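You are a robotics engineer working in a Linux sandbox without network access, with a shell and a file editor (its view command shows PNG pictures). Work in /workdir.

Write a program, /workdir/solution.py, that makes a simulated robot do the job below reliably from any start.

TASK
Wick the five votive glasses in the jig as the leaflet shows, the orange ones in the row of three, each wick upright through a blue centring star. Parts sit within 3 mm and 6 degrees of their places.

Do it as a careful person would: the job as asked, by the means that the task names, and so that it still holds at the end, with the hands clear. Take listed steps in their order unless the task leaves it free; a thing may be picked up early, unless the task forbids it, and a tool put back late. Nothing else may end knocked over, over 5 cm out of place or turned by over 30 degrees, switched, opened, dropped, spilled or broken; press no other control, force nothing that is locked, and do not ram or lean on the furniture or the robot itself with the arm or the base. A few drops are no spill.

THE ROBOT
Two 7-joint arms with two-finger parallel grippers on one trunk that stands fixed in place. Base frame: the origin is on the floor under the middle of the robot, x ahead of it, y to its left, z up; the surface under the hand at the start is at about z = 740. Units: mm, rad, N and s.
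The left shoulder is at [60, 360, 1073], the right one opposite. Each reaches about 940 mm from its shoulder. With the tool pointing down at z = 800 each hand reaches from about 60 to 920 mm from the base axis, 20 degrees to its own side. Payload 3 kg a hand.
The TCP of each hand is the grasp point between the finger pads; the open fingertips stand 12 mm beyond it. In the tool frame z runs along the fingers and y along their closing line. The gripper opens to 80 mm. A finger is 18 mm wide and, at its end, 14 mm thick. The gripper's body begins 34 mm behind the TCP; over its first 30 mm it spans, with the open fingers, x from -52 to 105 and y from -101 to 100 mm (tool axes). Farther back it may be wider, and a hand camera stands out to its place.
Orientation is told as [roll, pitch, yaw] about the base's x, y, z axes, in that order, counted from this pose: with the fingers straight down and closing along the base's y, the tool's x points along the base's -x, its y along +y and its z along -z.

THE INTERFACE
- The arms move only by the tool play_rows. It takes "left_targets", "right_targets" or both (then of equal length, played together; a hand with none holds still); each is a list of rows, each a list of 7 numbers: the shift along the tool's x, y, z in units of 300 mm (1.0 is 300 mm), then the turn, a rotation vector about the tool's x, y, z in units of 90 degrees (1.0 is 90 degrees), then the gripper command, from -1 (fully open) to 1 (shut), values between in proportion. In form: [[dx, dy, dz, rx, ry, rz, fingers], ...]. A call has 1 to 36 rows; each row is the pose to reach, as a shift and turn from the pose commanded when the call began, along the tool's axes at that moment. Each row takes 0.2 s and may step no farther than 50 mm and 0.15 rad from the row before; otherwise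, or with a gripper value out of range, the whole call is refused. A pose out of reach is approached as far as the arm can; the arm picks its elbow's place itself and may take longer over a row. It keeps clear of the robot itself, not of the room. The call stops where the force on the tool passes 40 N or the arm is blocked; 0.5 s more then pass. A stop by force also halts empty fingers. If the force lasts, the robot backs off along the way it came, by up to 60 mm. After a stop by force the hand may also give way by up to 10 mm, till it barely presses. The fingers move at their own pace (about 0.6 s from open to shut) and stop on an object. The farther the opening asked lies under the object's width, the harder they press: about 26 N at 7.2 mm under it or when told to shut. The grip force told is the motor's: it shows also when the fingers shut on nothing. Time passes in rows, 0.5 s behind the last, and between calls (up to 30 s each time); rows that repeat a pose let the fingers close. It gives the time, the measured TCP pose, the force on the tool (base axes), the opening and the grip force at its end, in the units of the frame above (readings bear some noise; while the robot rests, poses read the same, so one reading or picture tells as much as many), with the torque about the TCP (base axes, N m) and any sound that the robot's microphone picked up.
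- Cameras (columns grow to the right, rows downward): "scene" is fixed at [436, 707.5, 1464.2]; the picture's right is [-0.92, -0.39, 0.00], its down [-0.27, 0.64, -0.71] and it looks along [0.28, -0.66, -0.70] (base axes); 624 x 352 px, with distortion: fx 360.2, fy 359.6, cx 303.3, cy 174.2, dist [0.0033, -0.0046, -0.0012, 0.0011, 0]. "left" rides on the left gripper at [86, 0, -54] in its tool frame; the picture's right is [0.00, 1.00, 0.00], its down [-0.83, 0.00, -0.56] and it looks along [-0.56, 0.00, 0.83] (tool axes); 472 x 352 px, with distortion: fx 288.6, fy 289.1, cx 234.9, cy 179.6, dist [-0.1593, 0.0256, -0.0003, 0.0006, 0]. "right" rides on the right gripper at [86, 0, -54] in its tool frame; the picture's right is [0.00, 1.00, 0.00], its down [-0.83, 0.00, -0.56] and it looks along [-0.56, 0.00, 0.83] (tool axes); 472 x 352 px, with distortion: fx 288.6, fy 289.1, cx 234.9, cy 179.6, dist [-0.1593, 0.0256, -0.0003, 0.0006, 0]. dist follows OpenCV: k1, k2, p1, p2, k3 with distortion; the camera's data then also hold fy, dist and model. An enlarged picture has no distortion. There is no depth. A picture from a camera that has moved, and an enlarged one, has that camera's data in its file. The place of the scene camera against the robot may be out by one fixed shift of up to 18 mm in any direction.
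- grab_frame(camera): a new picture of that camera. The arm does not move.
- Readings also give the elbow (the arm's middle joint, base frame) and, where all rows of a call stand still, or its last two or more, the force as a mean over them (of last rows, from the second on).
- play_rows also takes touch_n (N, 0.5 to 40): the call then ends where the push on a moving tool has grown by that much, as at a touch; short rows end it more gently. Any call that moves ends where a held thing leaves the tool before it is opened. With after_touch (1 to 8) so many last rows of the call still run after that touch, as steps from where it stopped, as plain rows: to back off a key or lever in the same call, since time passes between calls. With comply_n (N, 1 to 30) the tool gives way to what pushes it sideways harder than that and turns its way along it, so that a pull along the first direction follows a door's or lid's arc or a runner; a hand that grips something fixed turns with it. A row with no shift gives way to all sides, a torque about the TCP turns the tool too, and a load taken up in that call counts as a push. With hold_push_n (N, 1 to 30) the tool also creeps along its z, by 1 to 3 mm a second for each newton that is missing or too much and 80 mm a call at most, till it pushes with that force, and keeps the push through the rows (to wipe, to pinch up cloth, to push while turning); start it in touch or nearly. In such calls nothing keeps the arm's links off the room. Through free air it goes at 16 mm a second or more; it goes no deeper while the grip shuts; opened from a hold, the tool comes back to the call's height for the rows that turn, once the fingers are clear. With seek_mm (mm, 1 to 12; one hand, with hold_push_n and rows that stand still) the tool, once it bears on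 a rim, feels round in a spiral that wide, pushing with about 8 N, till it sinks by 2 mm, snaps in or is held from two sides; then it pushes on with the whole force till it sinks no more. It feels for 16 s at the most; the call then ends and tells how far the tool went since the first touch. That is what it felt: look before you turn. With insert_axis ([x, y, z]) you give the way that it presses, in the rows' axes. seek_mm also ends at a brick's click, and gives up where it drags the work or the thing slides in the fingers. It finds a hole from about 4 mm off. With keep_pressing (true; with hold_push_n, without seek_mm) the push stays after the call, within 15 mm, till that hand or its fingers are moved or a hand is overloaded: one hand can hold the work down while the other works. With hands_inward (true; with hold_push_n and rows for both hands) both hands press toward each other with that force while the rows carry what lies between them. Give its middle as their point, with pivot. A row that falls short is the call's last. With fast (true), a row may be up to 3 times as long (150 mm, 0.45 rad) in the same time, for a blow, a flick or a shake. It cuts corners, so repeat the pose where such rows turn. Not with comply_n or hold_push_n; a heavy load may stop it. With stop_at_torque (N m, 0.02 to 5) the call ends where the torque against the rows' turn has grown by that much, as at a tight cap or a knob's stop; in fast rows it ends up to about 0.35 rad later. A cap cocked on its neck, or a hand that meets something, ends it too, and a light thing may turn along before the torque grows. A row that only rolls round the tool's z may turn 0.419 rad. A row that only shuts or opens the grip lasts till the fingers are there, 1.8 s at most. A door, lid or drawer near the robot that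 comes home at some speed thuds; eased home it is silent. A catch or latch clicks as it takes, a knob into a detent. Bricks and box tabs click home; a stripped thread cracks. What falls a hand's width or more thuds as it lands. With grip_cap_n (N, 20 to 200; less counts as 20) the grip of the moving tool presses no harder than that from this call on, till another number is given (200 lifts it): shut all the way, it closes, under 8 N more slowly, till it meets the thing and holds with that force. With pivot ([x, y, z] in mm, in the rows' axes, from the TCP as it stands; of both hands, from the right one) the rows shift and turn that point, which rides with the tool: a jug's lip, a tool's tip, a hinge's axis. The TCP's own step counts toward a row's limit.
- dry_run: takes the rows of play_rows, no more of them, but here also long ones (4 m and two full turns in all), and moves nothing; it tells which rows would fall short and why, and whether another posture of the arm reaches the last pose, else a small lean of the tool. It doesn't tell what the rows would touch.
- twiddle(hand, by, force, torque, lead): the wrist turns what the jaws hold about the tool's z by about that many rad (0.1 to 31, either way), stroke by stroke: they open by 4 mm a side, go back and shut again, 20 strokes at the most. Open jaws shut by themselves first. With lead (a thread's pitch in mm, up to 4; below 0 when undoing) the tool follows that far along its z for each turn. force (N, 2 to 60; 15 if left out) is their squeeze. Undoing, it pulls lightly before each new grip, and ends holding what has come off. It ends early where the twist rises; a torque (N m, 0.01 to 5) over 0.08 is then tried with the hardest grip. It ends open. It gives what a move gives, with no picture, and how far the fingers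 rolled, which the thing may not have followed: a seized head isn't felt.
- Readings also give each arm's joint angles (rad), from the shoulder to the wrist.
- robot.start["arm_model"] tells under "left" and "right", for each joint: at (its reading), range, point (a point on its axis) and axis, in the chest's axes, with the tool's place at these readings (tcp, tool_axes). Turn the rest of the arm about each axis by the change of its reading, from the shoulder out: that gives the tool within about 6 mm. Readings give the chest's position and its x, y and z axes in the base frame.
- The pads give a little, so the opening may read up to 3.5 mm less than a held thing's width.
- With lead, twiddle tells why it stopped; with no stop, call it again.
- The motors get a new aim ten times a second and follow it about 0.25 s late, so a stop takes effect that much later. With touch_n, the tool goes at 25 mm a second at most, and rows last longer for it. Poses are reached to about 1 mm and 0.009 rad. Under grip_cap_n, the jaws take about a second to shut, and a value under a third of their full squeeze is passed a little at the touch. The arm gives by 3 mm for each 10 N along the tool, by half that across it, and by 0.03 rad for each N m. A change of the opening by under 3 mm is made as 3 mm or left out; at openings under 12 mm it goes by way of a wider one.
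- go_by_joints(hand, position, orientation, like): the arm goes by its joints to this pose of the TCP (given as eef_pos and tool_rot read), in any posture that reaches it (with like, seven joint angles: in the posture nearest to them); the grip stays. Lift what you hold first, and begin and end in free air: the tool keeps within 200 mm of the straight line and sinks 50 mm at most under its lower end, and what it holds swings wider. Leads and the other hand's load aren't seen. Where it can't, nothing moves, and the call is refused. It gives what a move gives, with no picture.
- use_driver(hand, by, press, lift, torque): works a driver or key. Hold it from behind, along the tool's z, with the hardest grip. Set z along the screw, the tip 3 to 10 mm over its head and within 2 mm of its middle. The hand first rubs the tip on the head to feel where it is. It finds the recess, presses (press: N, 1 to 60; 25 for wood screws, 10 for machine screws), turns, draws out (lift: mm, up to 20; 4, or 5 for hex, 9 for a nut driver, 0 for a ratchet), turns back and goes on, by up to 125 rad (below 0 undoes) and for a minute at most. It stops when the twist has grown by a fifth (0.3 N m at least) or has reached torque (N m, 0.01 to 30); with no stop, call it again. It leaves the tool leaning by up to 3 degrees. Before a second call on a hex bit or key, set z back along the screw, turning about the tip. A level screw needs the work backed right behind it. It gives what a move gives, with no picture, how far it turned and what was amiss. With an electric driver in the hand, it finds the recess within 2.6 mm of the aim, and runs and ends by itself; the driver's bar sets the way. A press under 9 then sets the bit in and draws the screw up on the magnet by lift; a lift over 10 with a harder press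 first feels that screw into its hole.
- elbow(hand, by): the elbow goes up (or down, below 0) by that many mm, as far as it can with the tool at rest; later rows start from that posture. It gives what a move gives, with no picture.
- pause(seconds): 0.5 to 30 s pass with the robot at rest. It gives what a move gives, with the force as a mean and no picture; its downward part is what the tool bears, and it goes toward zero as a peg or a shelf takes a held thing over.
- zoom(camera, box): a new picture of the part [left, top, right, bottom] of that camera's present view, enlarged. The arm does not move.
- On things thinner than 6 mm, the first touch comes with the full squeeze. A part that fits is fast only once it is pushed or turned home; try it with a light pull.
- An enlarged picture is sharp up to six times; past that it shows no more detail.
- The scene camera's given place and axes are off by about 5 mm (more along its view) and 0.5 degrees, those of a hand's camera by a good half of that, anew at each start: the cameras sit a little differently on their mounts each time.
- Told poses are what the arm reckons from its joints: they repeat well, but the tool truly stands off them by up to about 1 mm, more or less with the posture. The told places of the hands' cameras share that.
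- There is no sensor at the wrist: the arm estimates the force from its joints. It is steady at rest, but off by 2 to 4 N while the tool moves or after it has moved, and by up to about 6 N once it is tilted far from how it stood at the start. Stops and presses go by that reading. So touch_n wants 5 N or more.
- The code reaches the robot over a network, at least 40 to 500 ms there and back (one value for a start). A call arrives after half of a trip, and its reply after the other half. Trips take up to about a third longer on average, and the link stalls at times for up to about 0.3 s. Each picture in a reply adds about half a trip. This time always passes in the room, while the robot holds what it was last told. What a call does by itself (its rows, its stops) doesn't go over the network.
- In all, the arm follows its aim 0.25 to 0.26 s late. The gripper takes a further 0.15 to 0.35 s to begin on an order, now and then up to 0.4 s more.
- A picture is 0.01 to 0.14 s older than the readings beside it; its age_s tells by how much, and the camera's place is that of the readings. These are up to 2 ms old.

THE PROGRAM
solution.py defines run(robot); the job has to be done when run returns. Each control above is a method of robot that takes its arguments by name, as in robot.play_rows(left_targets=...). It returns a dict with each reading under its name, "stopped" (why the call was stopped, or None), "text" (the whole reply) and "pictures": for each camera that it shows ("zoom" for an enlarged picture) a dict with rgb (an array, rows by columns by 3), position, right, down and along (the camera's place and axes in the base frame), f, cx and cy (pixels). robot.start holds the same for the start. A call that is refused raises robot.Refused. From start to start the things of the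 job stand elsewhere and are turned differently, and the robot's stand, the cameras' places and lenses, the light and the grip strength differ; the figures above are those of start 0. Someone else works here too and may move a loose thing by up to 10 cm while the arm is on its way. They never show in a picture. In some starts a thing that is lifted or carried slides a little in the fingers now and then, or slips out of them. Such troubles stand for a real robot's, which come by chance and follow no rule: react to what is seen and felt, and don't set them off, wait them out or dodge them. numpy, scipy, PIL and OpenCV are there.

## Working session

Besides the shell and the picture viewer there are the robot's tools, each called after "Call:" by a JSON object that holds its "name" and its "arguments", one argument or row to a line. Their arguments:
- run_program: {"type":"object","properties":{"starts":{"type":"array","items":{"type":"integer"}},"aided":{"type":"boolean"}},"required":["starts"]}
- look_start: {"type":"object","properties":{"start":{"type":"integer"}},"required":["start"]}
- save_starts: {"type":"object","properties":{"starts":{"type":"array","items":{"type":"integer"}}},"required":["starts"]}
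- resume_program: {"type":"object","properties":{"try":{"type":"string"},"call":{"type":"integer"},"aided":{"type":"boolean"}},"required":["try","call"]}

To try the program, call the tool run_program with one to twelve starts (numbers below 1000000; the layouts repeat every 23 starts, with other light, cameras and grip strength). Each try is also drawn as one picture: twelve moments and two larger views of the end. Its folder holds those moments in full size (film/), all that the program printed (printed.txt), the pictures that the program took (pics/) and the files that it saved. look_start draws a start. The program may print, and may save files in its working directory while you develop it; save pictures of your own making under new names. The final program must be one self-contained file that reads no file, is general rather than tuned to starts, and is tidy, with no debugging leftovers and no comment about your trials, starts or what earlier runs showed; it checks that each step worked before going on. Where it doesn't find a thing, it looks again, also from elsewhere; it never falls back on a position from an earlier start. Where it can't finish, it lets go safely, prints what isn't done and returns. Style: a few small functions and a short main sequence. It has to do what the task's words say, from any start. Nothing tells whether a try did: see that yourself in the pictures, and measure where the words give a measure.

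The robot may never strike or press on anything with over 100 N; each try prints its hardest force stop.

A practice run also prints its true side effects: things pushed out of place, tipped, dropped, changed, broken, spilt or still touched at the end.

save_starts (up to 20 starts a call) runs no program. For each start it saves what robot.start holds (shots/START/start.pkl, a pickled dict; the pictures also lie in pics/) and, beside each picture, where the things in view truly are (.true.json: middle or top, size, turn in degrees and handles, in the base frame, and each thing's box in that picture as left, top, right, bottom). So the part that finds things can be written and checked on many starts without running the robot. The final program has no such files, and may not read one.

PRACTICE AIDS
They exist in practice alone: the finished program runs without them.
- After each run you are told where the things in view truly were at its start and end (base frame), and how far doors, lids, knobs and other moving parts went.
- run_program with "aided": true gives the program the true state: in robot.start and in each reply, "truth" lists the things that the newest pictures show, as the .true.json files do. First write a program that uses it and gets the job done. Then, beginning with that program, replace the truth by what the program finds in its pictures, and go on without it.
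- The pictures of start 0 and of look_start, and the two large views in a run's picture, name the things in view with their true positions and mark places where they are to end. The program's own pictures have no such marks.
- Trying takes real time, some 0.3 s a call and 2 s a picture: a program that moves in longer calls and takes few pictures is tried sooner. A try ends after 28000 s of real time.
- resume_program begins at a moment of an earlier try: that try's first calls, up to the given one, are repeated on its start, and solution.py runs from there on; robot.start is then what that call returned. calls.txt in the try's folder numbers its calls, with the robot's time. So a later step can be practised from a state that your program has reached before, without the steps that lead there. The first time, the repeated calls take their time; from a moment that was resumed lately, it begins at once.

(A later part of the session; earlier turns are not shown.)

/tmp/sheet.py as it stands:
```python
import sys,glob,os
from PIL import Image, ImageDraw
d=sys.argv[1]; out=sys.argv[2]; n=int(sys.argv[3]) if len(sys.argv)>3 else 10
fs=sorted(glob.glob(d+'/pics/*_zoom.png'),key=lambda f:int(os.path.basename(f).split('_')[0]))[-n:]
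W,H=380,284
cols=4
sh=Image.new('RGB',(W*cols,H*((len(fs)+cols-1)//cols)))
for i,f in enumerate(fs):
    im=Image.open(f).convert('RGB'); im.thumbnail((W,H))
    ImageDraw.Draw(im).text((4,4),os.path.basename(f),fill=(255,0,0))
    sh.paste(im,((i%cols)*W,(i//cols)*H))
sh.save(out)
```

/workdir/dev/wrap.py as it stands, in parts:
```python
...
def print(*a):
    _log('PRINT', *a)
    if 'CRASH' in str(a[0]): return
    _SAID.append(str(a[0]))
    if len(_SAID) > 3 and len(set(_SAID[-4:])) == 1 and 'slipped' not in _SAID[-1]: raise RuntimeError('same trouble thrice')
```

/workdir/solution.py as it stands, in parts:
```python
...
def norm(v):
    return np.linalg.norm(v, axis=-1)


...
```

Call:
{"name": "run_program", "arguments": {
  "starts": [9212,9213,9214,9215,9216,9217,9218,9219,9220,9221,9222],
  "aided": false
}}

```text
start 9212: the program ran to its end; ended at 1462 s after 792 calls; force stops 0; side effects: none; picture: runs/039_start9212/film.png
truly, at the start (base frame, mm): wicking jig middle [628.0, 65.0, 755.0], turned -90.0 degrees; votive glass middle [766.0, 280.0, 784.0], turned -174.0 degrees; votive wick middle [758.0, -133.0, 792.0], turned 90.0 degrees; wick centring star middle [696.0, -138.0, 765.0], turned 143.0 degrees; votive glass middle [700.0, 496.0, 777.0], turned -139.0 degrees; votive wick middle [758.0, -179.0, 792.0], turned 90.0 degrees; wick centring star middle [687.0, -226.0, 765.0], turned 78.0 degrees; votive glass middle [680.0, 333.0, 784.0], turned 151.0 degrees; votive wick middle [758.0, -225.0, 792.0], turned 90.0 degrees; wick centring star middle [695.0, -306.0, 765.0], turned -1.0 degrees; votive glass middle [759.0, 367.0, 784.0], turned 114.0 degrees; votive wick middle [758.0, -271.0, 792.0],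 turned 90.0 degrees; wick centring star middle [464.0, -98.0, 750.0], turned 153.0 degrees; votive glass middle [443.0, 278.0, 765.0], turned -91.0 degrees; votive wick middle [758.0, -317.0, 792.0], turned 90.0 degrees; wick centring star middle [584.0, -265.0, 764.0], turned -90.0 degrees
truly, at the end (base frame, mm): wicking jig middle [628.0, 65.0, 755.0], turned -90.0 degrees; votive glass middle [664.0, 65.0, 786.0], turned -126.0 degrees; votive wick middle [665.0, 160.0, 803.0], turned 83.0 degrees; wick centring star middle [586.0, 108.0, 820.0], turned 150.0 degrees; votive glass middle [664.0, -29.0, 786.0], turned -169.0 degrees; votive wick middle [589.0, 19.0, 803.0], turned 107.0 degrees; wick centring star middle [661.0, -34.0, 820.0], turned 150.0 degrees; votive glass middle [664.0, 159.0, 786.0], turned 116.0 degrees; votive wick middle [663.0, 66.0, 803.0], turned 102.0 degrees; wick centring star middle [586.0, 24.0, 820.0], turned 30.0 degrees; votive glass middle [588.0, 113.0, 786.0], turned 38.0 degrees; votive wick middle [588.0, 112.0, 803.0], turned 127.0 degrees; wick centring star middle [661.0, 164.0, 820.0], turned 30.0 degrees; votive glass middle [589.0, 18.0, 786.0], turned 33.0 degrees; votive wick middle [664.0, -29.0, 803.0], turned 108.0 degrees; wick centring star middle [660.0, 71.0, 820.0], turned 30.0 degrees
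the green glass has slipped out of the fingers
the green glass has slipped out of the fingers
All five glasses are wicked.

start 9213: the program ran to its end; ended at 1277 s after 742 calls; force stops 0; side effects: none; picture: runs/039_start9213/film.png
truly, at the start (base frame, mm): wicking jig middle [629.0, 144.0, 755.0], turned 7.0 degrees; votive glass middle [683.0, 366.0, 784.0], turned 128.0 degrees; votive wick middle [758.0, -83.0, 792.0], turned 90.0 degrees; wick centring star middle [608.0, -62.0, 762.0], turned 92.0 degrees; votive glass middle [612.0, 592.0, 765.0], turned -3.0 degrees; votive wick middle [758.0, -129.0, 792.0], turned 90.0 degrees; wick centring star middle [687.0, -134.0, 765.0], turned -160.0 degrees; votive glass middle [783.0, 430.0, 784.0], turned 92.0 degrees; votive wick middle [758.0, -175.0, 792.0], turned 90.0 degrees; wick centring star middle [674.0, -250.0, 764.0], turned -90.0 degrees; votive glass middle [683.0, 546.0, 777.0], turned -4.0 degrees; votive wick middle [758.0, -221.0, 792.0], turned 90.0 degrees; wick centring star middle [469.0, -42.0, 750.0], turned -40.0 degrees; votive glass middle [471.0, 326.0, 770.0], turned -179.0 degrees; votive wick middle [758.0, -267.0, 792.0], turned 90.0 degrees; wick centring star middle [577.0, -192.0, 764.0], turned 106.0 degrees
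truly, at the end (base frame, mm): wicking jig middle [629.0, 144.0, 755.0], turned 7.0 degrees; votive glass middle [624.0, 180.0, 786.0], turned 106.0 degrees; votive wick middle [587.0, 99.0, 803.0], turned 126.0 degrees; wick centring star middle [676.0, 107.0, 820.0], turned 127.0 degrees; votive glass middle [531.0, 168.0, 786.0], turned 115.0 degrees; votive wick middle [624.0, 179.0, 803.0], turned 86.0 degrees; wick centring star middle [592.0, 98.0, 820.0], turned -113.0 degrees; votive glass middle [718.0, 191.0, 786.0], turned 27.0 degrees; votive wick middle [718.0, 190.0, 803.0], turned 136.0 degrees; wick centring star middle [724.0, 188.0, 820.0], turned -113.0 degrees; votive glass middle [681.0, 110.0, 786.0], turned 2.0 degrees; wick centring star middle [530.0, 174.0, 820.0], turned 7.0 degrees; votive glass middle [588.0, 99.0, 786.0], turned 103.0 degrees; votive wick middle [681.0, 110.0, 803.0], turned 87.0 degrees; wick centring star middle [624.0, 185.0, 820.0], turned 7.0 degrees; napkin middle [658.0, -418.0, 756.0], its own corners [[634.0, -461.0, 740.0], [580.0, -408.0, 743.0], [618.0, -302.0, 769.0], [755.0, -481.0, 741.0]], 34% lying open
the star has been moved
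All five glasses are wicked.

start 9214: the program ran to its end; ended at 1536 s after 730 calls; force stops 0; side effects: none; picture: runs/039_start9214/film.png
truly, at the start (base frame, mm): wicking jig middle [678.0, 115.0, 755.0], turned -90.0 degrees; votive glass middle [823.0, 382.0, 784.0], turned -155.0 degrees; votive wick middle [797.0, -72.0, 792.0], turned 90.0 degrees; wick centring star middle [712.0, -89.0, 764.0], turned -90.0 degrees; votive glass middle [762.0, 503.0, 784.0], turned 92.0 degrees; votive wick middle [797.0, -118.0, 792.0], turned 90.0 degrees; wick centring star middle [712.0, -164.0, 764.0], turned -90.0 degrees; votive glass middle [714.0, 363.0, 784.0], turned 13.0 degrees; votive wick middle [797.0, -164.0, 792.0], turned 90.0 degrees; wick centring star middle [712.0, -239.0, 764.0], turned -90.0 degrees; votive glass middle [645.0, 587.0, 765.0], turned 0.0 degrees; votive wick middle [797.0, -210.0, 792.0], turned 90.0 degrees; wick centring star middle [622.0, -124.0, 764.0], turned -90.0 degrees; votive glass middle [547.0, 412.0, 777.0], turned -88.0 degrees; votive wick middle [797.0, -256.0, 792.0], turned 90.0 degrees; wick centring star middle [622.0, -204.0, 764.0], turned -90.0 degrees
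truly, at the end (base frame, mm): wicking jig middle [678.0, 115.0, 755.0], turned -90.0 degrees; votive glass middle [714.0, 21.0, 786.0], turned 150.0 degrees; votive wick middle [714.0, 21.0, 803.0], turned 108.0 degrees; wick centring star middle [720.0, 20.0, 820.0], turned -90.0 degrees; votive glass middle [714.0, 115.0, 786.0], turned 64.0 degrees; votive wick middle [714.0, 208.0, 803.0], turned 119.0 degrees; wick centring star middle [643.0, 68.0, 820.0], turned -90.0 degrees; votive glass middle [714.0, 209.0, 786.0], turned 4.0 degrees; votive wick middle [715.0, 115.0, 803.0], turned 92.0 degrees; wick centring star middle [636.0, 157.0, 820.0], turned 150.0 degrees; votive glass middle [638.0, 162.0, 786.0], turned -24.0 degrees; votive wick middle [639.0, 162.0, 803.0], turned 95.0 degrees; wick centring star middle [712.0, 110.0, 820.0], turned 150.0 degrees; votive glass middle [638.0, 68.0, 786.0], turned 137.0 degrees; votive wick middle [638.0, 69.0, 803.0], turned 115.0 degrees; wick centring star middle [719.0, 209.0, 820.0], turned -90.0 degrees
the star has slipped out of the fingers
All five glasses are wicked.

start 9215: the program ran to its end; ended at 1079 s after 605 calls; force stops 0; side effects: none; picture: runs/039_start9215/film.png
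truly, at the start (base frame, mm): wicking jig middle [628.0, 115.0, 755.0], turned -90.0 degrees; votive glass middle [744.0, 221.0, 765.0], turned -1.0 degrees; votive wick middle [758.0, -83.0, 792.0], turned 90.0 degrees; wick centring star middle [625.0, -64.0, 760.0], turned -178.0 degrees; votive glass middle [699.0, 500.0, 784.0], turned 107.0 degrees; votive wick middle [758.0, -129.0, 792.0], turned 90.0 degrees; wick centring star middle [674.0, -175.0, 765.0], turned -90.0 degrees; votive glass middle [681.0, 335.0, 784.0], turned -21.0 degrees; votive wick middle [758.0, -175.0, 792.0], turned 90.0 degrees; wick centring star middle [674.0, -250.0, 764.0], turned -90.0 degrees; votive glass middle [760.0, 390.0, 784.0], turned -178.0 degrees; votive wick middle [758.0, -221.0, 792.0], turned 90.0 degrees; wick centring star middle [584.0, -135.0, 764.0], turned -90.0 degrees; votive glass middle [532.0, 381.0, 784.0], turned 152.0 degrees; votive wick middle [758.0, -267.0, 792.0], turned 90.0 degrees; wick centring star middle [584.0, -215.0, 764.0], turned -90.0 degrees
truly, at the end (base frame, mm): wicking jig middle [628.0, 115.0, 755.0], turned -90.0 degrees; votive glass middle [664.0, 209.0, 786.0], turned -123.0 degrees; votive wick middle [588.0, 68.0, 803.0], turned 120.0 degrees; wick centring star middle [594.0, 68.0, 820.0], turned -90.0 degrees; votive glass middle [664.0, 21.0, 786.0], turned 60.0 degrees; votive wick middle [664.0, 115.0, 803.0], turned 72.0 degrees; wick centring star middle [593.0, 162.0, 820.0], turned -90.0 degrees; votive glass middle [664.0, 115.0, 786.0], turned -26.0 degrees; votive wick middle [663.0, 209.0, 803.0], turned 72.0 degrees; wick centring star middle [670.0, 22.0, 820.0], turned -90.0 degrees; votive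 glass middle [588.0, 68.0, 786.0], turned -111.0 degrees; votive wick middle [587.0, 162.0, 803.0], turned 128.0 degrees; wick centring star middle [661.0, 204.0, 820.0], turned 149.0 degrees; votive glass middle [588.0, 162.0, 786.0], turned 105.0 degrees; wick centring star middle [661.0, 120.0, 820.0], turned 31.0 degrees; napkin middle [658.0, -418.0, 756.0], its own corners [[635.0, -461.0, 740.0], [580.0, -407.0, 743.0], [618.0, -302.0, 769.0], [755.0, -481.0, 741.0]], 34% lying open
All five glasses are wicked.

start 9216: the program ran to its end; ended at 1246 s after 685 calls; force stops 0; side effects: none; picture: runs/039_start9216/film.png
truly, at the start (base frame, mm): wicking jig middle [689.0, 108.0, 755.0], turned -173.0 degrees; votive glass middle [752.0, 333.0, 784.0], turned 20.0 degrees; votive wick middle [808.0, -83.0, 792.0], turned 90.0 degrees; wick centring star middle [723.0, -100.0, 764.0], turned -90.0 degrees; votive glass middle [791.0, 422.0, 784.0], turned 70.0 degrees; votive wick middle [808.0, -129.0, 792.0], turned 90.0 degrees; wick centring star middle [723.0, -175.0, 765.0], turned -90.0 degrees; votive glass middle [709.0, 545.0, 777.0], turned -5.0 degrees; votive wick middle [808.0, -175.0, 792.0], turned 90.0 degrees; wick centring star middle [645.0, -243.0, 764.0], turned 18.0 degrees; votive glass middle [709.0, 463.0, 784.0], turned 73.0 degrees; votive wick middle [808.0, -221.0, 792.0], turned 90.0 degrees; wick centring star middle [634.0, -87.0, 764.0], turned -27.0 degrees; votive glass middle [638.0, 383.0, 784.0], turned -81.0 degrees; votive wick middle [808.0, -267.0, 792.0], turned 90.0 degrees; wick centring star middle [532.0, -82.0, 750.0], turned -177.0 degrees
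truly, at the end (base frame, mm): wicking jig middle [689.0, 108.0, 755.0], turned -173.0 degrees; votive glass middle [787.0, 84.0, 786.0], turned 48.0 degrees; votive wick middle [637.0, 141.0, 803.0], turned 118.0 degrees; wick centring star middle [731.0, 148.0, 820.0], turned -176.0 degrees; votive glass middle [693.0, 72.0, 786.0], turned 21.0 degrees; votive wick middle [731.0, 153.0, 803.0], turned 83.0 degrees; wick centring star middle [638.0, 135.0, 820.0], turned -173.0 degrees; votive glass middle [600.0, 60.0, 786.0], turned -16.0 degrees; votive wick middle [694.0, 72.0, 803.0], turned 92.0 degrees; wick centring star middle [698.0, 74.0, 820.0], turned -53.0 degrees; votive glass middle [638.0, 142.0, 786.0], turned 46.0 degrees; votive wick middle [600.0, 61.0, 803.0], turned 150.0 degrees; wick centring star middle [604.0, 63.0, 820.0], turned -53.0 degrees; votive glass middle [731.0, 154.0, 786.0], turned -101.0 degrees; votive wick middle [787.0, 84.0, 803.0], turned -11.0 degrees; wick centring star middle [792.0, 87.0, 820.0], turned -53.0 degrees
the star has been moved
All five glasses are wicked.

start 9217: the program ran to its end; ended at 1028 s after 617 calls; force stops 0; side effects: none; picture: runs/039_start9217/film.png
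truly, at the start (base frame, mm): wicking jig middle [622.0, 106.0, 755.0], turned 0.0 degrees; votive glass middle [633.0, 449.0, 784.0], turned -131.0 degrees; votive wick middle [758.0, -83.0, 792.0], turned 90.0 degrees; wick centring star middle [673.0, -100.0, 764.0], turned -90.0 degrees; votive glass middle [734.0, 470.0, 784.0], turned 83.0 degrees; votive wick middle [758.0, -129.0, 792.0], turned 90.0 degrees; wick centring star middle [674.0, -175.0, 765.0], turned -90.0 degrees; votive glass middle [757.0, 340.0, 784.0], turned -134.0 degrees; votive wick middle [758.0, -175.0, 792.0], turned 90.0 degrees; wick centring star middle [681.0, -251.0, 764.0], turned 99.0 degrees; votive glass middle [643.0, 549.0, 777.0], turned -31.0 degrees; votive wick middle [758.0, -221.0, 792.0], turned 90.0 degrees; wick centring star middle [577.0, -114.0, 764.0], turned -59.0 degrees; votive glass middle [537.0, 307.0, 784.0], turned -22.0 degrees; votive wick middle [758.0, -267.0, 792.0], turned 90.0 degrees; wick centring star middle [596.0, -248.0, 764.0], turned -86.0 degrees
truly, at the end (base frame, mm): wicking jig middle [622.0, 106.0, 755.0], turned 0.0 degrees; votive glass middle [528.0, 143.0, 786.0], turned -163.0 degrees; votive wick middle [716.0, 142.0, 803.0], turned 73.0 degrees; wick centring star middle [721.0, 140.0, 820.0], turned -120.0 degrees; votive glass middle [622.0, 142.0, 786.0], turned 60.0 degrees; votive wick middle [528.0, 143.0, 803.0], turned 112.0 degrees; wick centring star middle [579.0, 63.0, 820.0], turned -120.0 degrees; votive glass middle [716.0, 141.0, 786.0], turned 160.0 degrees; votive wick middle [575.0, 66.0, 803.0], turned 113.0 degrees; wick centring star middle [665.0, 63.0, 820.0], turned 120.0 degrees; votive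 glass middle [669.0, 66.0, 786.0], turned -19.0 degrees; votive wick middle [622.0, 142.0, 803.0], turned 123.0 degrees; wick centring star middle [528.0, 149.0, 820.0], turned 0.0 degrees; votive glass middle [574.0, 66.0, 786.0], turned -67.0 degrees; votive wick middle [669.0, 66.0, 803.0], turned 111.0 degrees; wick centring star middle [623.0, 147.0, 820.0], turned 0.0 degrees
the orange glass has been moved
All five glasses are wicked.

start 9218: the program ran to its end; ended at 1059 s after 638 calls; force stops 0; side effects: none; picture: runs/039_start9218/film.png
truly, at the start (base frame, mm): wicking jig middle [726.0, 116.0, 755.0], turned -77.0 degrees; votive glass middle [819.0, 384.0, 784.0], turned -96.0 degrees; votive wick middle [808.0, -83.0, 792.0], turned 90.0 degrees; wick centring star middle [734.0, -86.0, 764.0], turned -52.0 degrees; votive glass middle [699.0, 376.0, 784.0], turned -104.0 degrees; votive wick middle [808.0, -129.0, 792.0], turned 90.0 degrees; wick centring star middle [723.0, -175.0, 765.0], turned -90.0 degrees; votive glass middle [803.0, 548.0, 777.0], turned 73.0 degrees; votive wick middle [808.0, -175.0, 792.0], turned 90.0 degrees; wick centring star middle [724.0, -250.0, 764.0], turned -90.0 degrees; votive glass middle [682.0, 546.0, 777.0], turned 170.0 degrees; votive wick middle [808.0, -221.0, 792.0], turned 90.0 degrees; wick centring star middle [617.0, -90.0, 764.0], turned -140.0 degrees; votive glass middle [614.0, 431.0, 784.0], turned -90.0 degrees; votive wick middle [808.0, -267.0, 792.0], turned 90.0 degrees; wick centring star middle [634.0, -215.0, 764.0], turned -90.0 degrees
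truly, at the end (base frame, mm): wicking jig middle [726.0, 116.0, 755.0], turned -77.0 degrees; votive glass middle [761.0, 123.0, 786.0], turned -143.0 degrees; votive wick middle [761.0, 123.0, 803.0], turned 151.0 degrees; wick centring star middle [683.0, 154.0, 820.0], turned -78.0 degrees; votive glass middle [741.0, 215.0, 786.0], turned -130.0 degrees; votive wick middle [741.0, 216.0, 803.0], turned -162.0 degrees; wick centring star middle [781.0, 26.0, 820.0], turned 163.0 degrees; votive glass middle [782.0, 32.0, 786.0], turned 26.0 degrees; votive wick middle [698.0, 61.0, 803.0], turned 111.0 degrees; wick centring star middle [704.0, 62.0, 820.0], turned -77.0 degrees; votive glass middle [698.0, 61.0, 786.0], turned 153.0 degrees; votive wick middle [678.0, 154.0, 803.0], turned 106.0 degrees; wick centring star middle [746.0, 217.0, 820.0], turned -77.0 degrees; votive glass middle [677.0, 153.0, 786.0], turned -126.0 degrees; votive wick middle [783.0, 31.0, 803.0], turned 65.0 degrees; wick centring star middle [759.0, 117.0, 820.0], turned 162.0 degrees
All five glasses are wicked.

start 9219: the program ran to its end; ended at 1173 s after 647 calls; force stops 0; side effects: none; picture: runs/039_start9219/film.png
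truly, at the start (base frame, mm): wicking jig middle [678.0, 115.0, 755.0], turned -90.0 degrees; votive glass middle [818.0, 435.0, 784.0], turned 46.0 degrees; votive wick middle [805.0, -76.0, 792.0], turned 92.0 degrees; wick centring star middle [721.0, -95.0, 764.0], turned -88.0 degrees; votive glass middle [792.0, 542.0, 777.0], turned 124.0 degrees; votive wick middle [806.0, -122.0, 792.0], turned 92.0 degrees; wick centring star middle [723.0, -170.0, 764.0], turned -88.0 degrees; votive glass middle [697.0, 411.0, 784.0], turned 93.0 degrees; votive wick middle [807.0, -168.0, 792.0], turned 92.0 degrees; wick centring star middle [725.0, -245.0, 764.0], turned -88.0 degrees; votive glass middle [655.0, 513.0, 784.0], turned -48.0 degrees; votive wick middle [809.0, -214.0, 792.0], turned 92.0 degrees; wick centring star middle [550.0, -47.0, 750.0], turned -92.0 degrees; votive glass middle [566.0, 374.0, 784.0], turned -129.0 degrees; votive wick middle [810.0, -260.0, 792.0], turned 92.0 degrees; wick centring star middle [640.0, -147.0, 764.0], turned -112.0 degrees
truly, at the end (base frame, mm): wicking jig middle [678.0, 115.0, 755.0], turned -90.0 degrees; votive glass middle [714.0, 115.0, 786.0], turned 0.0 degrees; votive wick middle [715.0, 114.0, 803.0], turned 104.0 degrees; wick centring star middle [643.0, 161.0, 820.0], turned -90.0 degrees; votive glass middle [714.0, 21.0, 786.0], turned 108.0 degrees; votive wick middle [714.0, 210.0, 803.0], turned -169.0 degrees; wick centring star middle [720.0, 22.0, 820.0], turned -91.0 degrees; votive glass middle [714.0, 209.0, 786.0], turned 78.0 degrees; votive wick middle [715.0, 22.0, 803.0], turned 128.0 degrees; wick centring star middle [644.0, 68.0, 820.0], turned -91.0 degrees; votive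 glass middle [638.0, 68.0, 786.0], turned -115.0 degrees; votive wick middle [639.0, 68.0, 803.0], turned 147.0 degrees; wick centring star middle [719.0, 209.0, 820.0], turned -90.0 degrees; votive glass middle [638.0, 162.0, 786.0], turned -151.0 degrees; votive wick middle [637.0, 162.0, 803.0], turned 94.0 degrees; wick centring star middle [712.0, 110.0, 820.0], turned 150.0 degrees
All five glasses are wicked.

start 9220: the program ran to its end; ended at 1260 s after 594 calls; force stops 0; side effects: none; picture: runs/039_start9220/film.png
truly, at the start (base frame, mm): wicking jig middle [604.0, 75.0, 755.0], turned -16.0 degrees; votive glass middle [758.0, 353.0, 784.0], turned -69.0 degrees; votive wick middle [758.0, -133.0, 792.0], turned 90.0 degrees; wick centring star middle [677.0, -152.0, 764.0], turned 28.0 degrees; votive glass middle [680.0, 494.0, 777.0], turned 73.0 degrees; votive wick middle [758.0, -179.0, 792.0], turned 90.0 degrees; wick centring star middle [674.0, -225.0, 765.0], turned -90.0 degrees; votive glass middle [659.0, 331.0, 784.0], turned 6.0 degrees; votive wick middle [758.0, -225.0, 792.0], turned 90.0 degrees; wick centring star middle [674.0, -300.0, 764.0], turned -90.0 degrees; votive glass middle [597.0, 499.0, 777.0], turned 164.0 degrees; votive wick middle [758.0, -271.0, 792.0], turned 90.0 degrees; wick centring star middle [581.0, -122.0, 763.0], turned -166.0 degrees; votive glass middle [505.0, 380.0, 784.0], turned 78.0 degrees; votive wick middle [758.0, -317.0, 792.0], turned 90.0 degrees; wick centring star middle [584.0, -265.0, 764.0], turned -90.0 degrees
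truly, at the end (base frame, mm): wicking jig middle [604.0, 75.0, 755.0], turned -16.0 degrees; votive glass middle [614.0, 110.0, 786.0], turned -146.0 degrees; votive wick middle [705.0, 84.0, 803.0], turned 81.0 degrees; wick centring star middle [634.0, 22.0, 820.0], turned 104.0 degrees; votive glass middle [705.0, 84.0, 786.0], turned 31.0 degrees; votive wick middle [524.0, 136.0, 803.0], turned 116.0 degrees; wick centring star middle [616.0, 115.0, 820.0], turned -16.0 degrees; votive glass middle [524.0, 135.0, 786.0], turned -10.0 degrees; votive wick middle [615.0, 109.0, 803.0], turned 130.0 degrees; wick centring star middle [708.0, 80.0, 820.0], turned -136.0 degrees; votive glass middle [638.0, 23.0, 786.0], turned 164.0 degrees; votive wick middle [639.0, 23.0, 803.0], turned 105.0 degrees; wick centring star middle [552.0, 46.0, 820.0], turned -138.0 degrees; votive glass middle [548.0, 49.0, 786.0], turned 6.0 degrees; votive wick middle [548.0, 49.0, 803.0], turned 130.0 degrees; wick centring star middle [526.0, 141.0, 820.0], turned -16.0 degrees
All five glasses are wicked.

start 9221: the program ran to its end; ended at 1174 s after 579 calls; force stops 0; side effects: none; picture: runs/039_start9221/film.png
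truly, at the start (base frame, mm): wicking jig middle [678.0, 65.0, 755.0], turned -90.0 degrees; votive glass middle [823.0, 255.0, 784.0], turned 104.0 degrees; votive wick middle [808.0, -133.0, 792.0], turned 90.0 degrees; wick centring star middle [711.0, -125.0, 764.0], turned 66.0 degrees; votive glass middle [676.0, 375.0, 784.0], turned 156.0 degrees; votive wick middle [808.0, -179.0, 792.0], turned 90.0 degrees; wick centring star middle [732.0, -220.0, 765.0], turned 8.0 degrees; votive glass middle [744.0, 280.0, 784.0], turned 102.0 degrees; votive wick middle [808.0, -225.0, 792.0], turned 90.0 degrees; wick centring star middle [724.0, -300.0, 764.0], turned -90.0 degrees; votive glass middle [691.0, 498.0, 777.0], turned -155.0 degrees; votive wick middle [808.0, -271.0, 792.0], turned 90.0 degrees; wick centring star middle [634.0, -185.0, 764.0], turned -90.0 degrees; votive glass middle [538.0, 367.0, 776.0], turned 137.0 degrees; votive wick middle [808.0, -317.0, 792.0], turned 90.0 degrees; wick centring star middle [634.0, -265.0, 764.0], turned -90.0 degrees
truly, at the end (base frame, mm): wicking jig middle [678.0, 65.0, 755.0], turned -90.0 degrees; votive glass middle [714.0, -28.0, 786.0], turned 56.0 degrees; votive wick middle [714.0, -28.0, 803.0], turned 128.0 degrees; wick centring star middle [636.0, 23.0, 820.0], turned 30.0 degrees; votive glass middle [713.0, 160.0, 786.0], turned 146.0 degrees; votive wick middle [713.0, 159.0, 803.0], turned 77.0 degrees; wick centring star middle [635.0, 116.0, 820.0], turned 30.0 degrees; votive glass middle [714.0, 65.0, 786.0], turned 71.0 degrees; votive wick middle [715.0, 66.0, 803.0], turned 83.0 degrees; wick centring star middle [720.0, -29.0, 820.0], turned -86.0 degrees; votive glass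 middle [638.0, 18.0, 786.0], turned -153.0 degrees; votive wick middle [638.0, 111.0, 803.0], turned 116.0 degrees; wick centring star middle [712.0, 61.0, 820.0], turned 150.0 degrees; votive glass middle [638.0, 112.0, 786.0], turned 19.0 degrees; votive wick middle [638.0, 19.0, 803.0], turned 136.0 degrees; wick centring star middle [710.0, 155.0, 820.0], turned 150.0 degrees
All five glasses are wicked.

start 9222: the program ran to its end; ended at 1302 s after 699 calls; force stops 0; side effects: none; picture: runs/039_start9222/film.png
truly, at the start (base frame, mm): wicking jig middle [678.0, 115.0, 755.0], turned -90.0 degrees; votive glass middle [817.0, 346.0, 784.0], turned -159.0 degrees; votive wick middle [808.0, -83.0, 792.0], turned 90.0 degrees; wick centring star middle [723.0, -100.0, 764.0], turned -90.0 degrees; votive glass middle [816.0, 432.0, 784.0], turned -106.0 degrees; votive wick middle [808.0, -129.0, 792.0], turned 90.0 degrees; wick centring star middle [666.0, -169.0, 764.0], turned -91.0 degrees; votive glass middle [738.0, 338.0, 784.0], turned -86.0 degrees; votive wick middle [808.0, -175.0, 792.0], turned 90.0 degrees; wick centring star middle [741.0, -201.0, 765.0], turned 67.0 degrees; votive glass middle [716.0, 516.0, 784.0], turned -102.0 degrees; votive wick middle [808.0, -221.0, 792.0], turned 90.0 degrees; wick centring star middle [619.0, -81.0, 763.0], turned 127.0 degrees; votive glass middle [520.0, 421.0, 765.0], turned -89.0 degrees; votive wick middle [808.0, -267.0, 792.0], turned 90.0 degrees; wick centring star middle [635.0, -245.0, 764.0], turned -118.0 degrees
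truly, at the end (base frame, mm): wicking jig middle [678.0, 115.0, 755.0], turned -90.0 degrees; votive glass middle [714.0, 21.0, 786.0], turned 154.0 degrees; votive wick middle [637.0, 163.0, 803.0], turned 113.0 degrees; wick centring star middle [644.0, 162.0, 820.0], turned -90.0 degrees; votive glass middle [714.0, 115.0, 786.0], turned -144.0 degrees; votive wick middle [639.0, 68.0, 803.0], turned 141.0 degrees; wick centring star middle [719.0, 209.0, 820.0], turned -90.0 degrees; votive glass middle [714.0, 209.0, 786.0], turned -99.0 degrees; votive wick middle [714.0, 209.0, 803.0], turned 138.0 degrees; wick centring star middle [635.0, 63.0, 820.0], turned 154.0 degrees; votive glass middle [638.0, 68.0, 786.0], turned -138.0 degrees; votive wick middle [714.0, 115.0, 803.0], turned 117.0 degrees; wick centring star middle [711.0, 26.0, 820.0], turned 33.0 degrees; votive glass middle [638.0, 162.0, 786.0], turned 48.0 degrees; votive wick middle [714.0, 22.0, 803.0], turned 104.0 degrees; wick centring star middle [711.0, 110.0, 820.0], turned 150.0 degrees
All five glasses are wicked.
```

```bash
cd /workdir; cat > /tmp/chk.py <<'E'
import numpy as np
D={
9212:((628,65,-90),[(664,65),(664,-29),(664,159),(588,113),(589,18)],[(665,160),(589,19),(663,66),(588,112),(664,-29)],[(586,108,150),(661,-34,150),(586,24,30),(661,164,30),(660,71,30)]),
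9213:((629,144,7),[(624,180),(531,168),(718,191),(681,110),(588,99)],[(587,99),(624,179),(718,190),(681,110)],[(676,107,127),(592,98,-113),(724,188,-113),(530,174,7),(624,185,7)]),
9214:((678,115,-90),[(714,21),(714,115),(714,209),(638,162),(638,68)],[(714,21),(714,208),(715,115),(639,162),(638,69)],[(720,20,-90),(643,68,-90),(636,157,150),(712,110,150),(719,209,-90)]),
9215:((628,115,-90),[(664,209),(664,21),(664,115),(588,68),(588,162)],[(588,68),(664,115),(663,209),(587,162)],[(594,68,-90),(593,162,-90),(670,22,-90),(661,204,149),(661,120,31)]),
9216:((689,108,-173),[(787,84),(693,72),(600,60),(638,142),(731,154)],[(637,141),(731,153),(694,72),(600,61),(787,84)],[(731,148,-176),(638,135,-173),(698,74,-53),(604,63,-53),(792,87,-53)]),
9217:((622,106,0),[(528,143),(622,142),(716,141),(669,66),(574,66)],[(716,142),(528,143),(575,66),(622,142),(669,66)],[(721,140,-120),(579,63,-120),(665,63,120),(528,149,0),(623,147,0)]),
9218:((726,116,-77),[(761,123),(741,215),(782,32),(698,61),(677,153)],[(761,123),(741,216),(698,61),(678,154),(783,31)],[(683,154,-78),(781,26,163),(704,62,-77),(746,217,-77),(759,117,162)]),
9219:((678,115,-90),[(714,115),(714,21),(714,209),(638,68),(638,162)],[(715,114),(714,210),(715,22),(639,68),(637,162)],[(643,161,-90),(720,22,-91),(644,68,-91),(719,209,-90),(712,110,150)]),
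9220:((604,75,-16),[(614,110),(705,84),(524,135),(638,23),(548,49)],[(705,84),(524,136),(615,109),(639,23),(548,49)],[(634,22,104),(616,115,-16),(708,80,-136),(552,46,-138),(526,141,-16)]),
9221:((678,65,-90),[(714,-28),(713,160),(714,65),(638,18),(638,112)],[(714,-28),(713,159),(715,66),(638,111),(638,19)],[(636,23,30),(635,116,30),(720,-29,-86),(712,61,150),(710,155,150)]),
9222:((678,115,-90),[(714,21),(714,115),(714,209),(638,68),(638,162)],[(637,163),(639,68),(714,209),(714,115),(714,22)],[(644,162,-90),(719,209,-90),(635,63,154),(711,26,33),(711,110,150)]),
}
P=np.array([(-94,36),(0,36),(94,36),(-47,-40),(47,-40)],float)
for s,(j,g,w,st) in D.items():
    a=np.radians(j[2]); R=np.array([[np.cos(a),-np.sin(a)],[np.sin(a),np.cos(a)]])
    p=P@R.T+j[:2]
    f=lambda q:np.linalg.norm(p-np.array(q),axis=1)
    hub=[(x-5.5*np.cos(np.radians(t+90)),y-5.5*np.sin(np.radians(t+90))) for x,y,t in st]
    print(s,'glass %.1f'%max(f(q).min() for q in g),'first3 in long row',sorted(int(f(q).argmin()) for q in g[:3])==[0,1,2],
      'wick %.1f (%d listed)'%(max(f(q).min() for q in w),len(w)),'star %.1f'%max(f(q).min() for q in hub),
      'yaw %.0f'%max(abs((t-j[2]+60)%120-60) for _,_,t in st),'distinct',len({int(f(q).argmin()) for q in hub}))
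E
python3 /tmp/chk.py; python3 /tmp/sheet.py runs/039_start9213 /tmp/a1.png 12; python3 /tmp/sheet.py runs/039_start9215 /tmp/a2.png 12; md5sum solution.py runs/039_start9212/solution.py; grep -H . runs/038_*/printed.txt runs/039_*/printed.txt | grep -v "All five"
```

```text
9212 glass 1.0 first3 in long row True wick 1.4 (5 listed) star 1.8 yaw 0 distinct 5
9213 glass 0.9 first3 in long row True wick 1.2 (4 listed) star 1.6 yaw 0 distinct 5
9214 glass 0.0 first3 in long row True wick 1.0 (5 listed) star 1.1 yaw 0 distinct 5
9215 glass 0.0 first3 in long row True wick 1.0 (4 listed) star 1.1 yaw 1 distinct 5
9216 glass 0.8 first3 in long row True wick 1.1 (5 listed) star 1.6 yaw 3 distinct 5
9217 glass 1.0 first3 in long row True wick 1.0 (5 listed) star 1.5 yaw 0 distinct 5
9218 glass 1.3 first3 in long row True wick 2.0 (5 listed) star 1.9 yaw 1 distinct 5
9219 glass 0.0 first3 in long row True wick 1.4 (5 listed) star 1.2 yaw 1 distinct 5
9220 glass 0.8 first3 in long row True wick 1.2 (5 listed) star 1.2 yaw 2 distinct 5
9221 glass 1.4 first3 in long row True wick 1.4 (5 listed) star 1.5 yaw 4 distinct 5
9222 glass 0.0 first3 in long row True wick 1.4 (5 listed) star 0.6 yaw 4 distinct 5
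170fa4c9d7b8c5392ea87340d08490dd  solution.py
170fa4c9d7b8c5392ea87340d08490dd  runs/039_start9212/solution.py
runs/038_start9202/printed.txt:the green glass has been moved
runs/038_start9205/printed.txt:the orange glass has been moved
runs/038_start9207/printed.txt:the orange glass has slipped out of the fingers
runs/038_start9207/printed.txt:the fingers missed the star
runs/038_start9208/printed.txt:the orange glass has been moved
runs/039_start9212/printed.txt:the green glass has slipped out of the fingers
runs/039_start9212/printed.txt:the green glass has slipped out of the fingers
runs/039_start9213/printed.txt:the star has been moved
runs/039_start9214/printed.txt:the star has slipped out of the fingers
runs/039_start9216/printed.txt:the star has been moved
runs/039_start9217/printed.txt:the orange glass has been moved
```

View /tmp/a1.png

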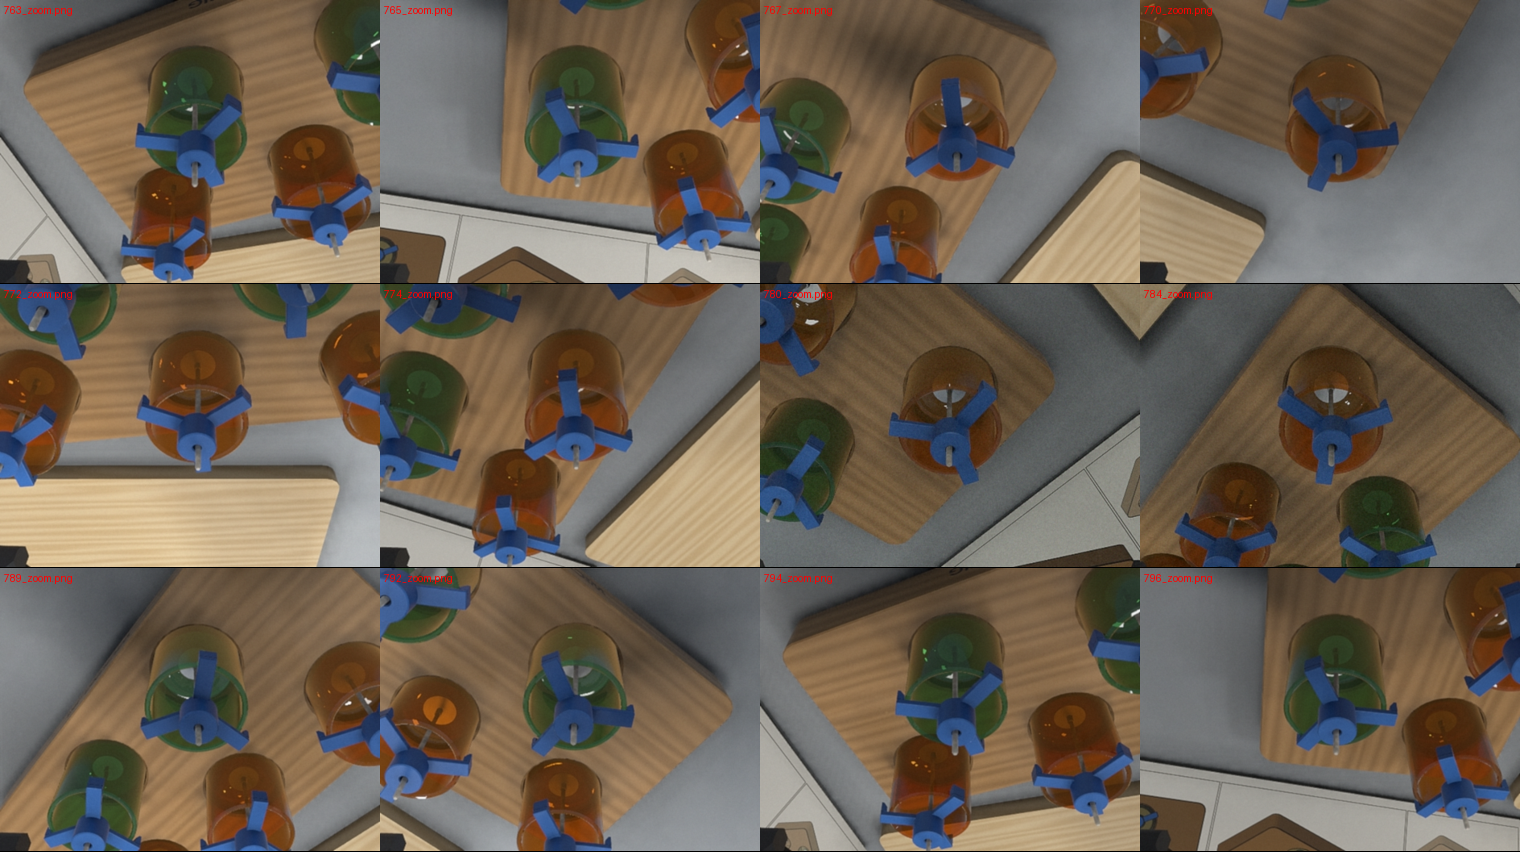

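View /tmp/a2.png

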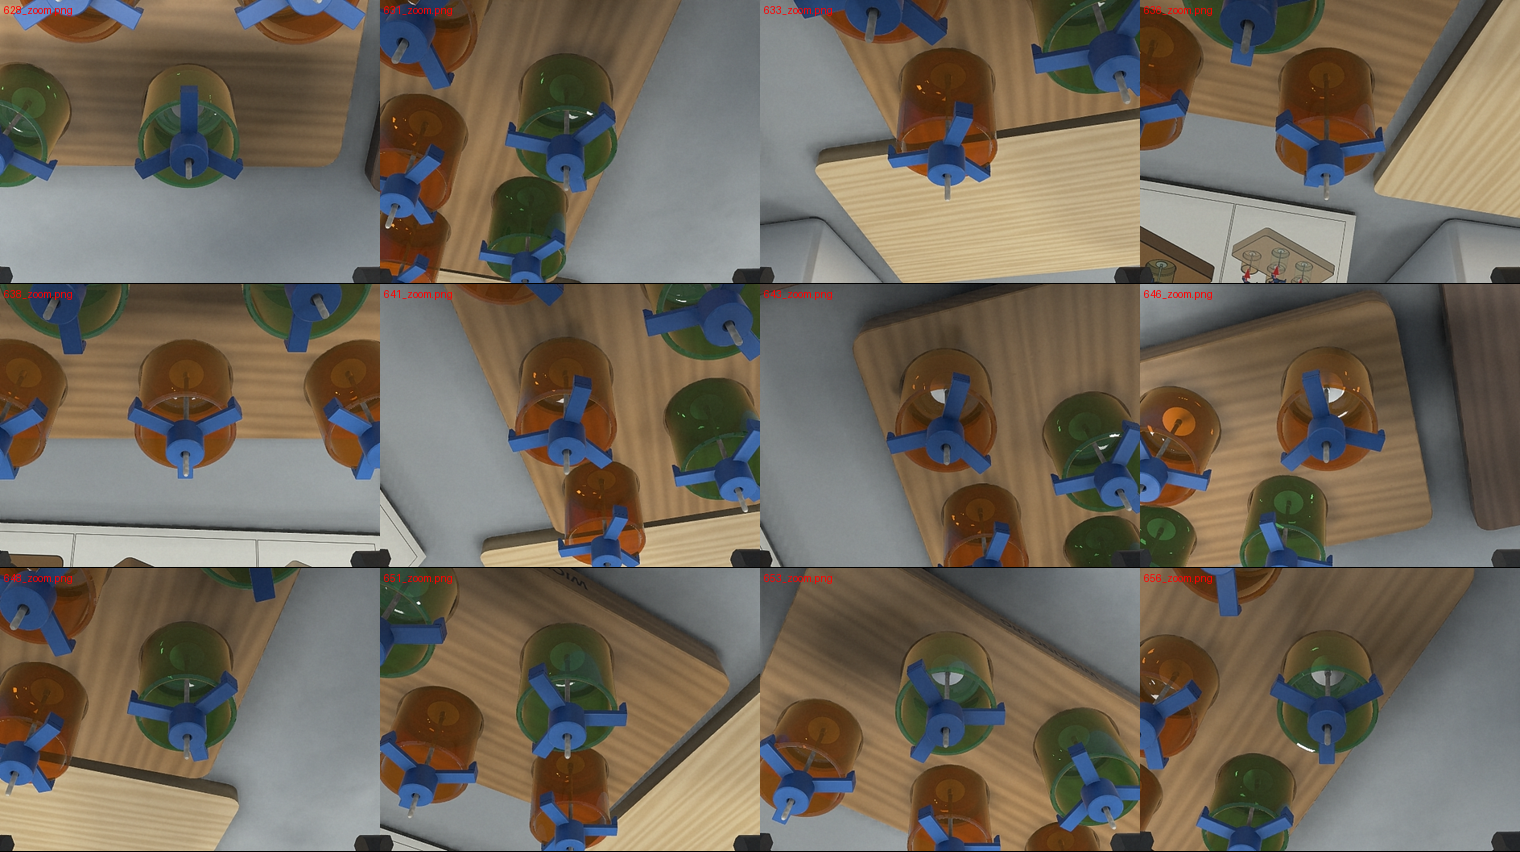

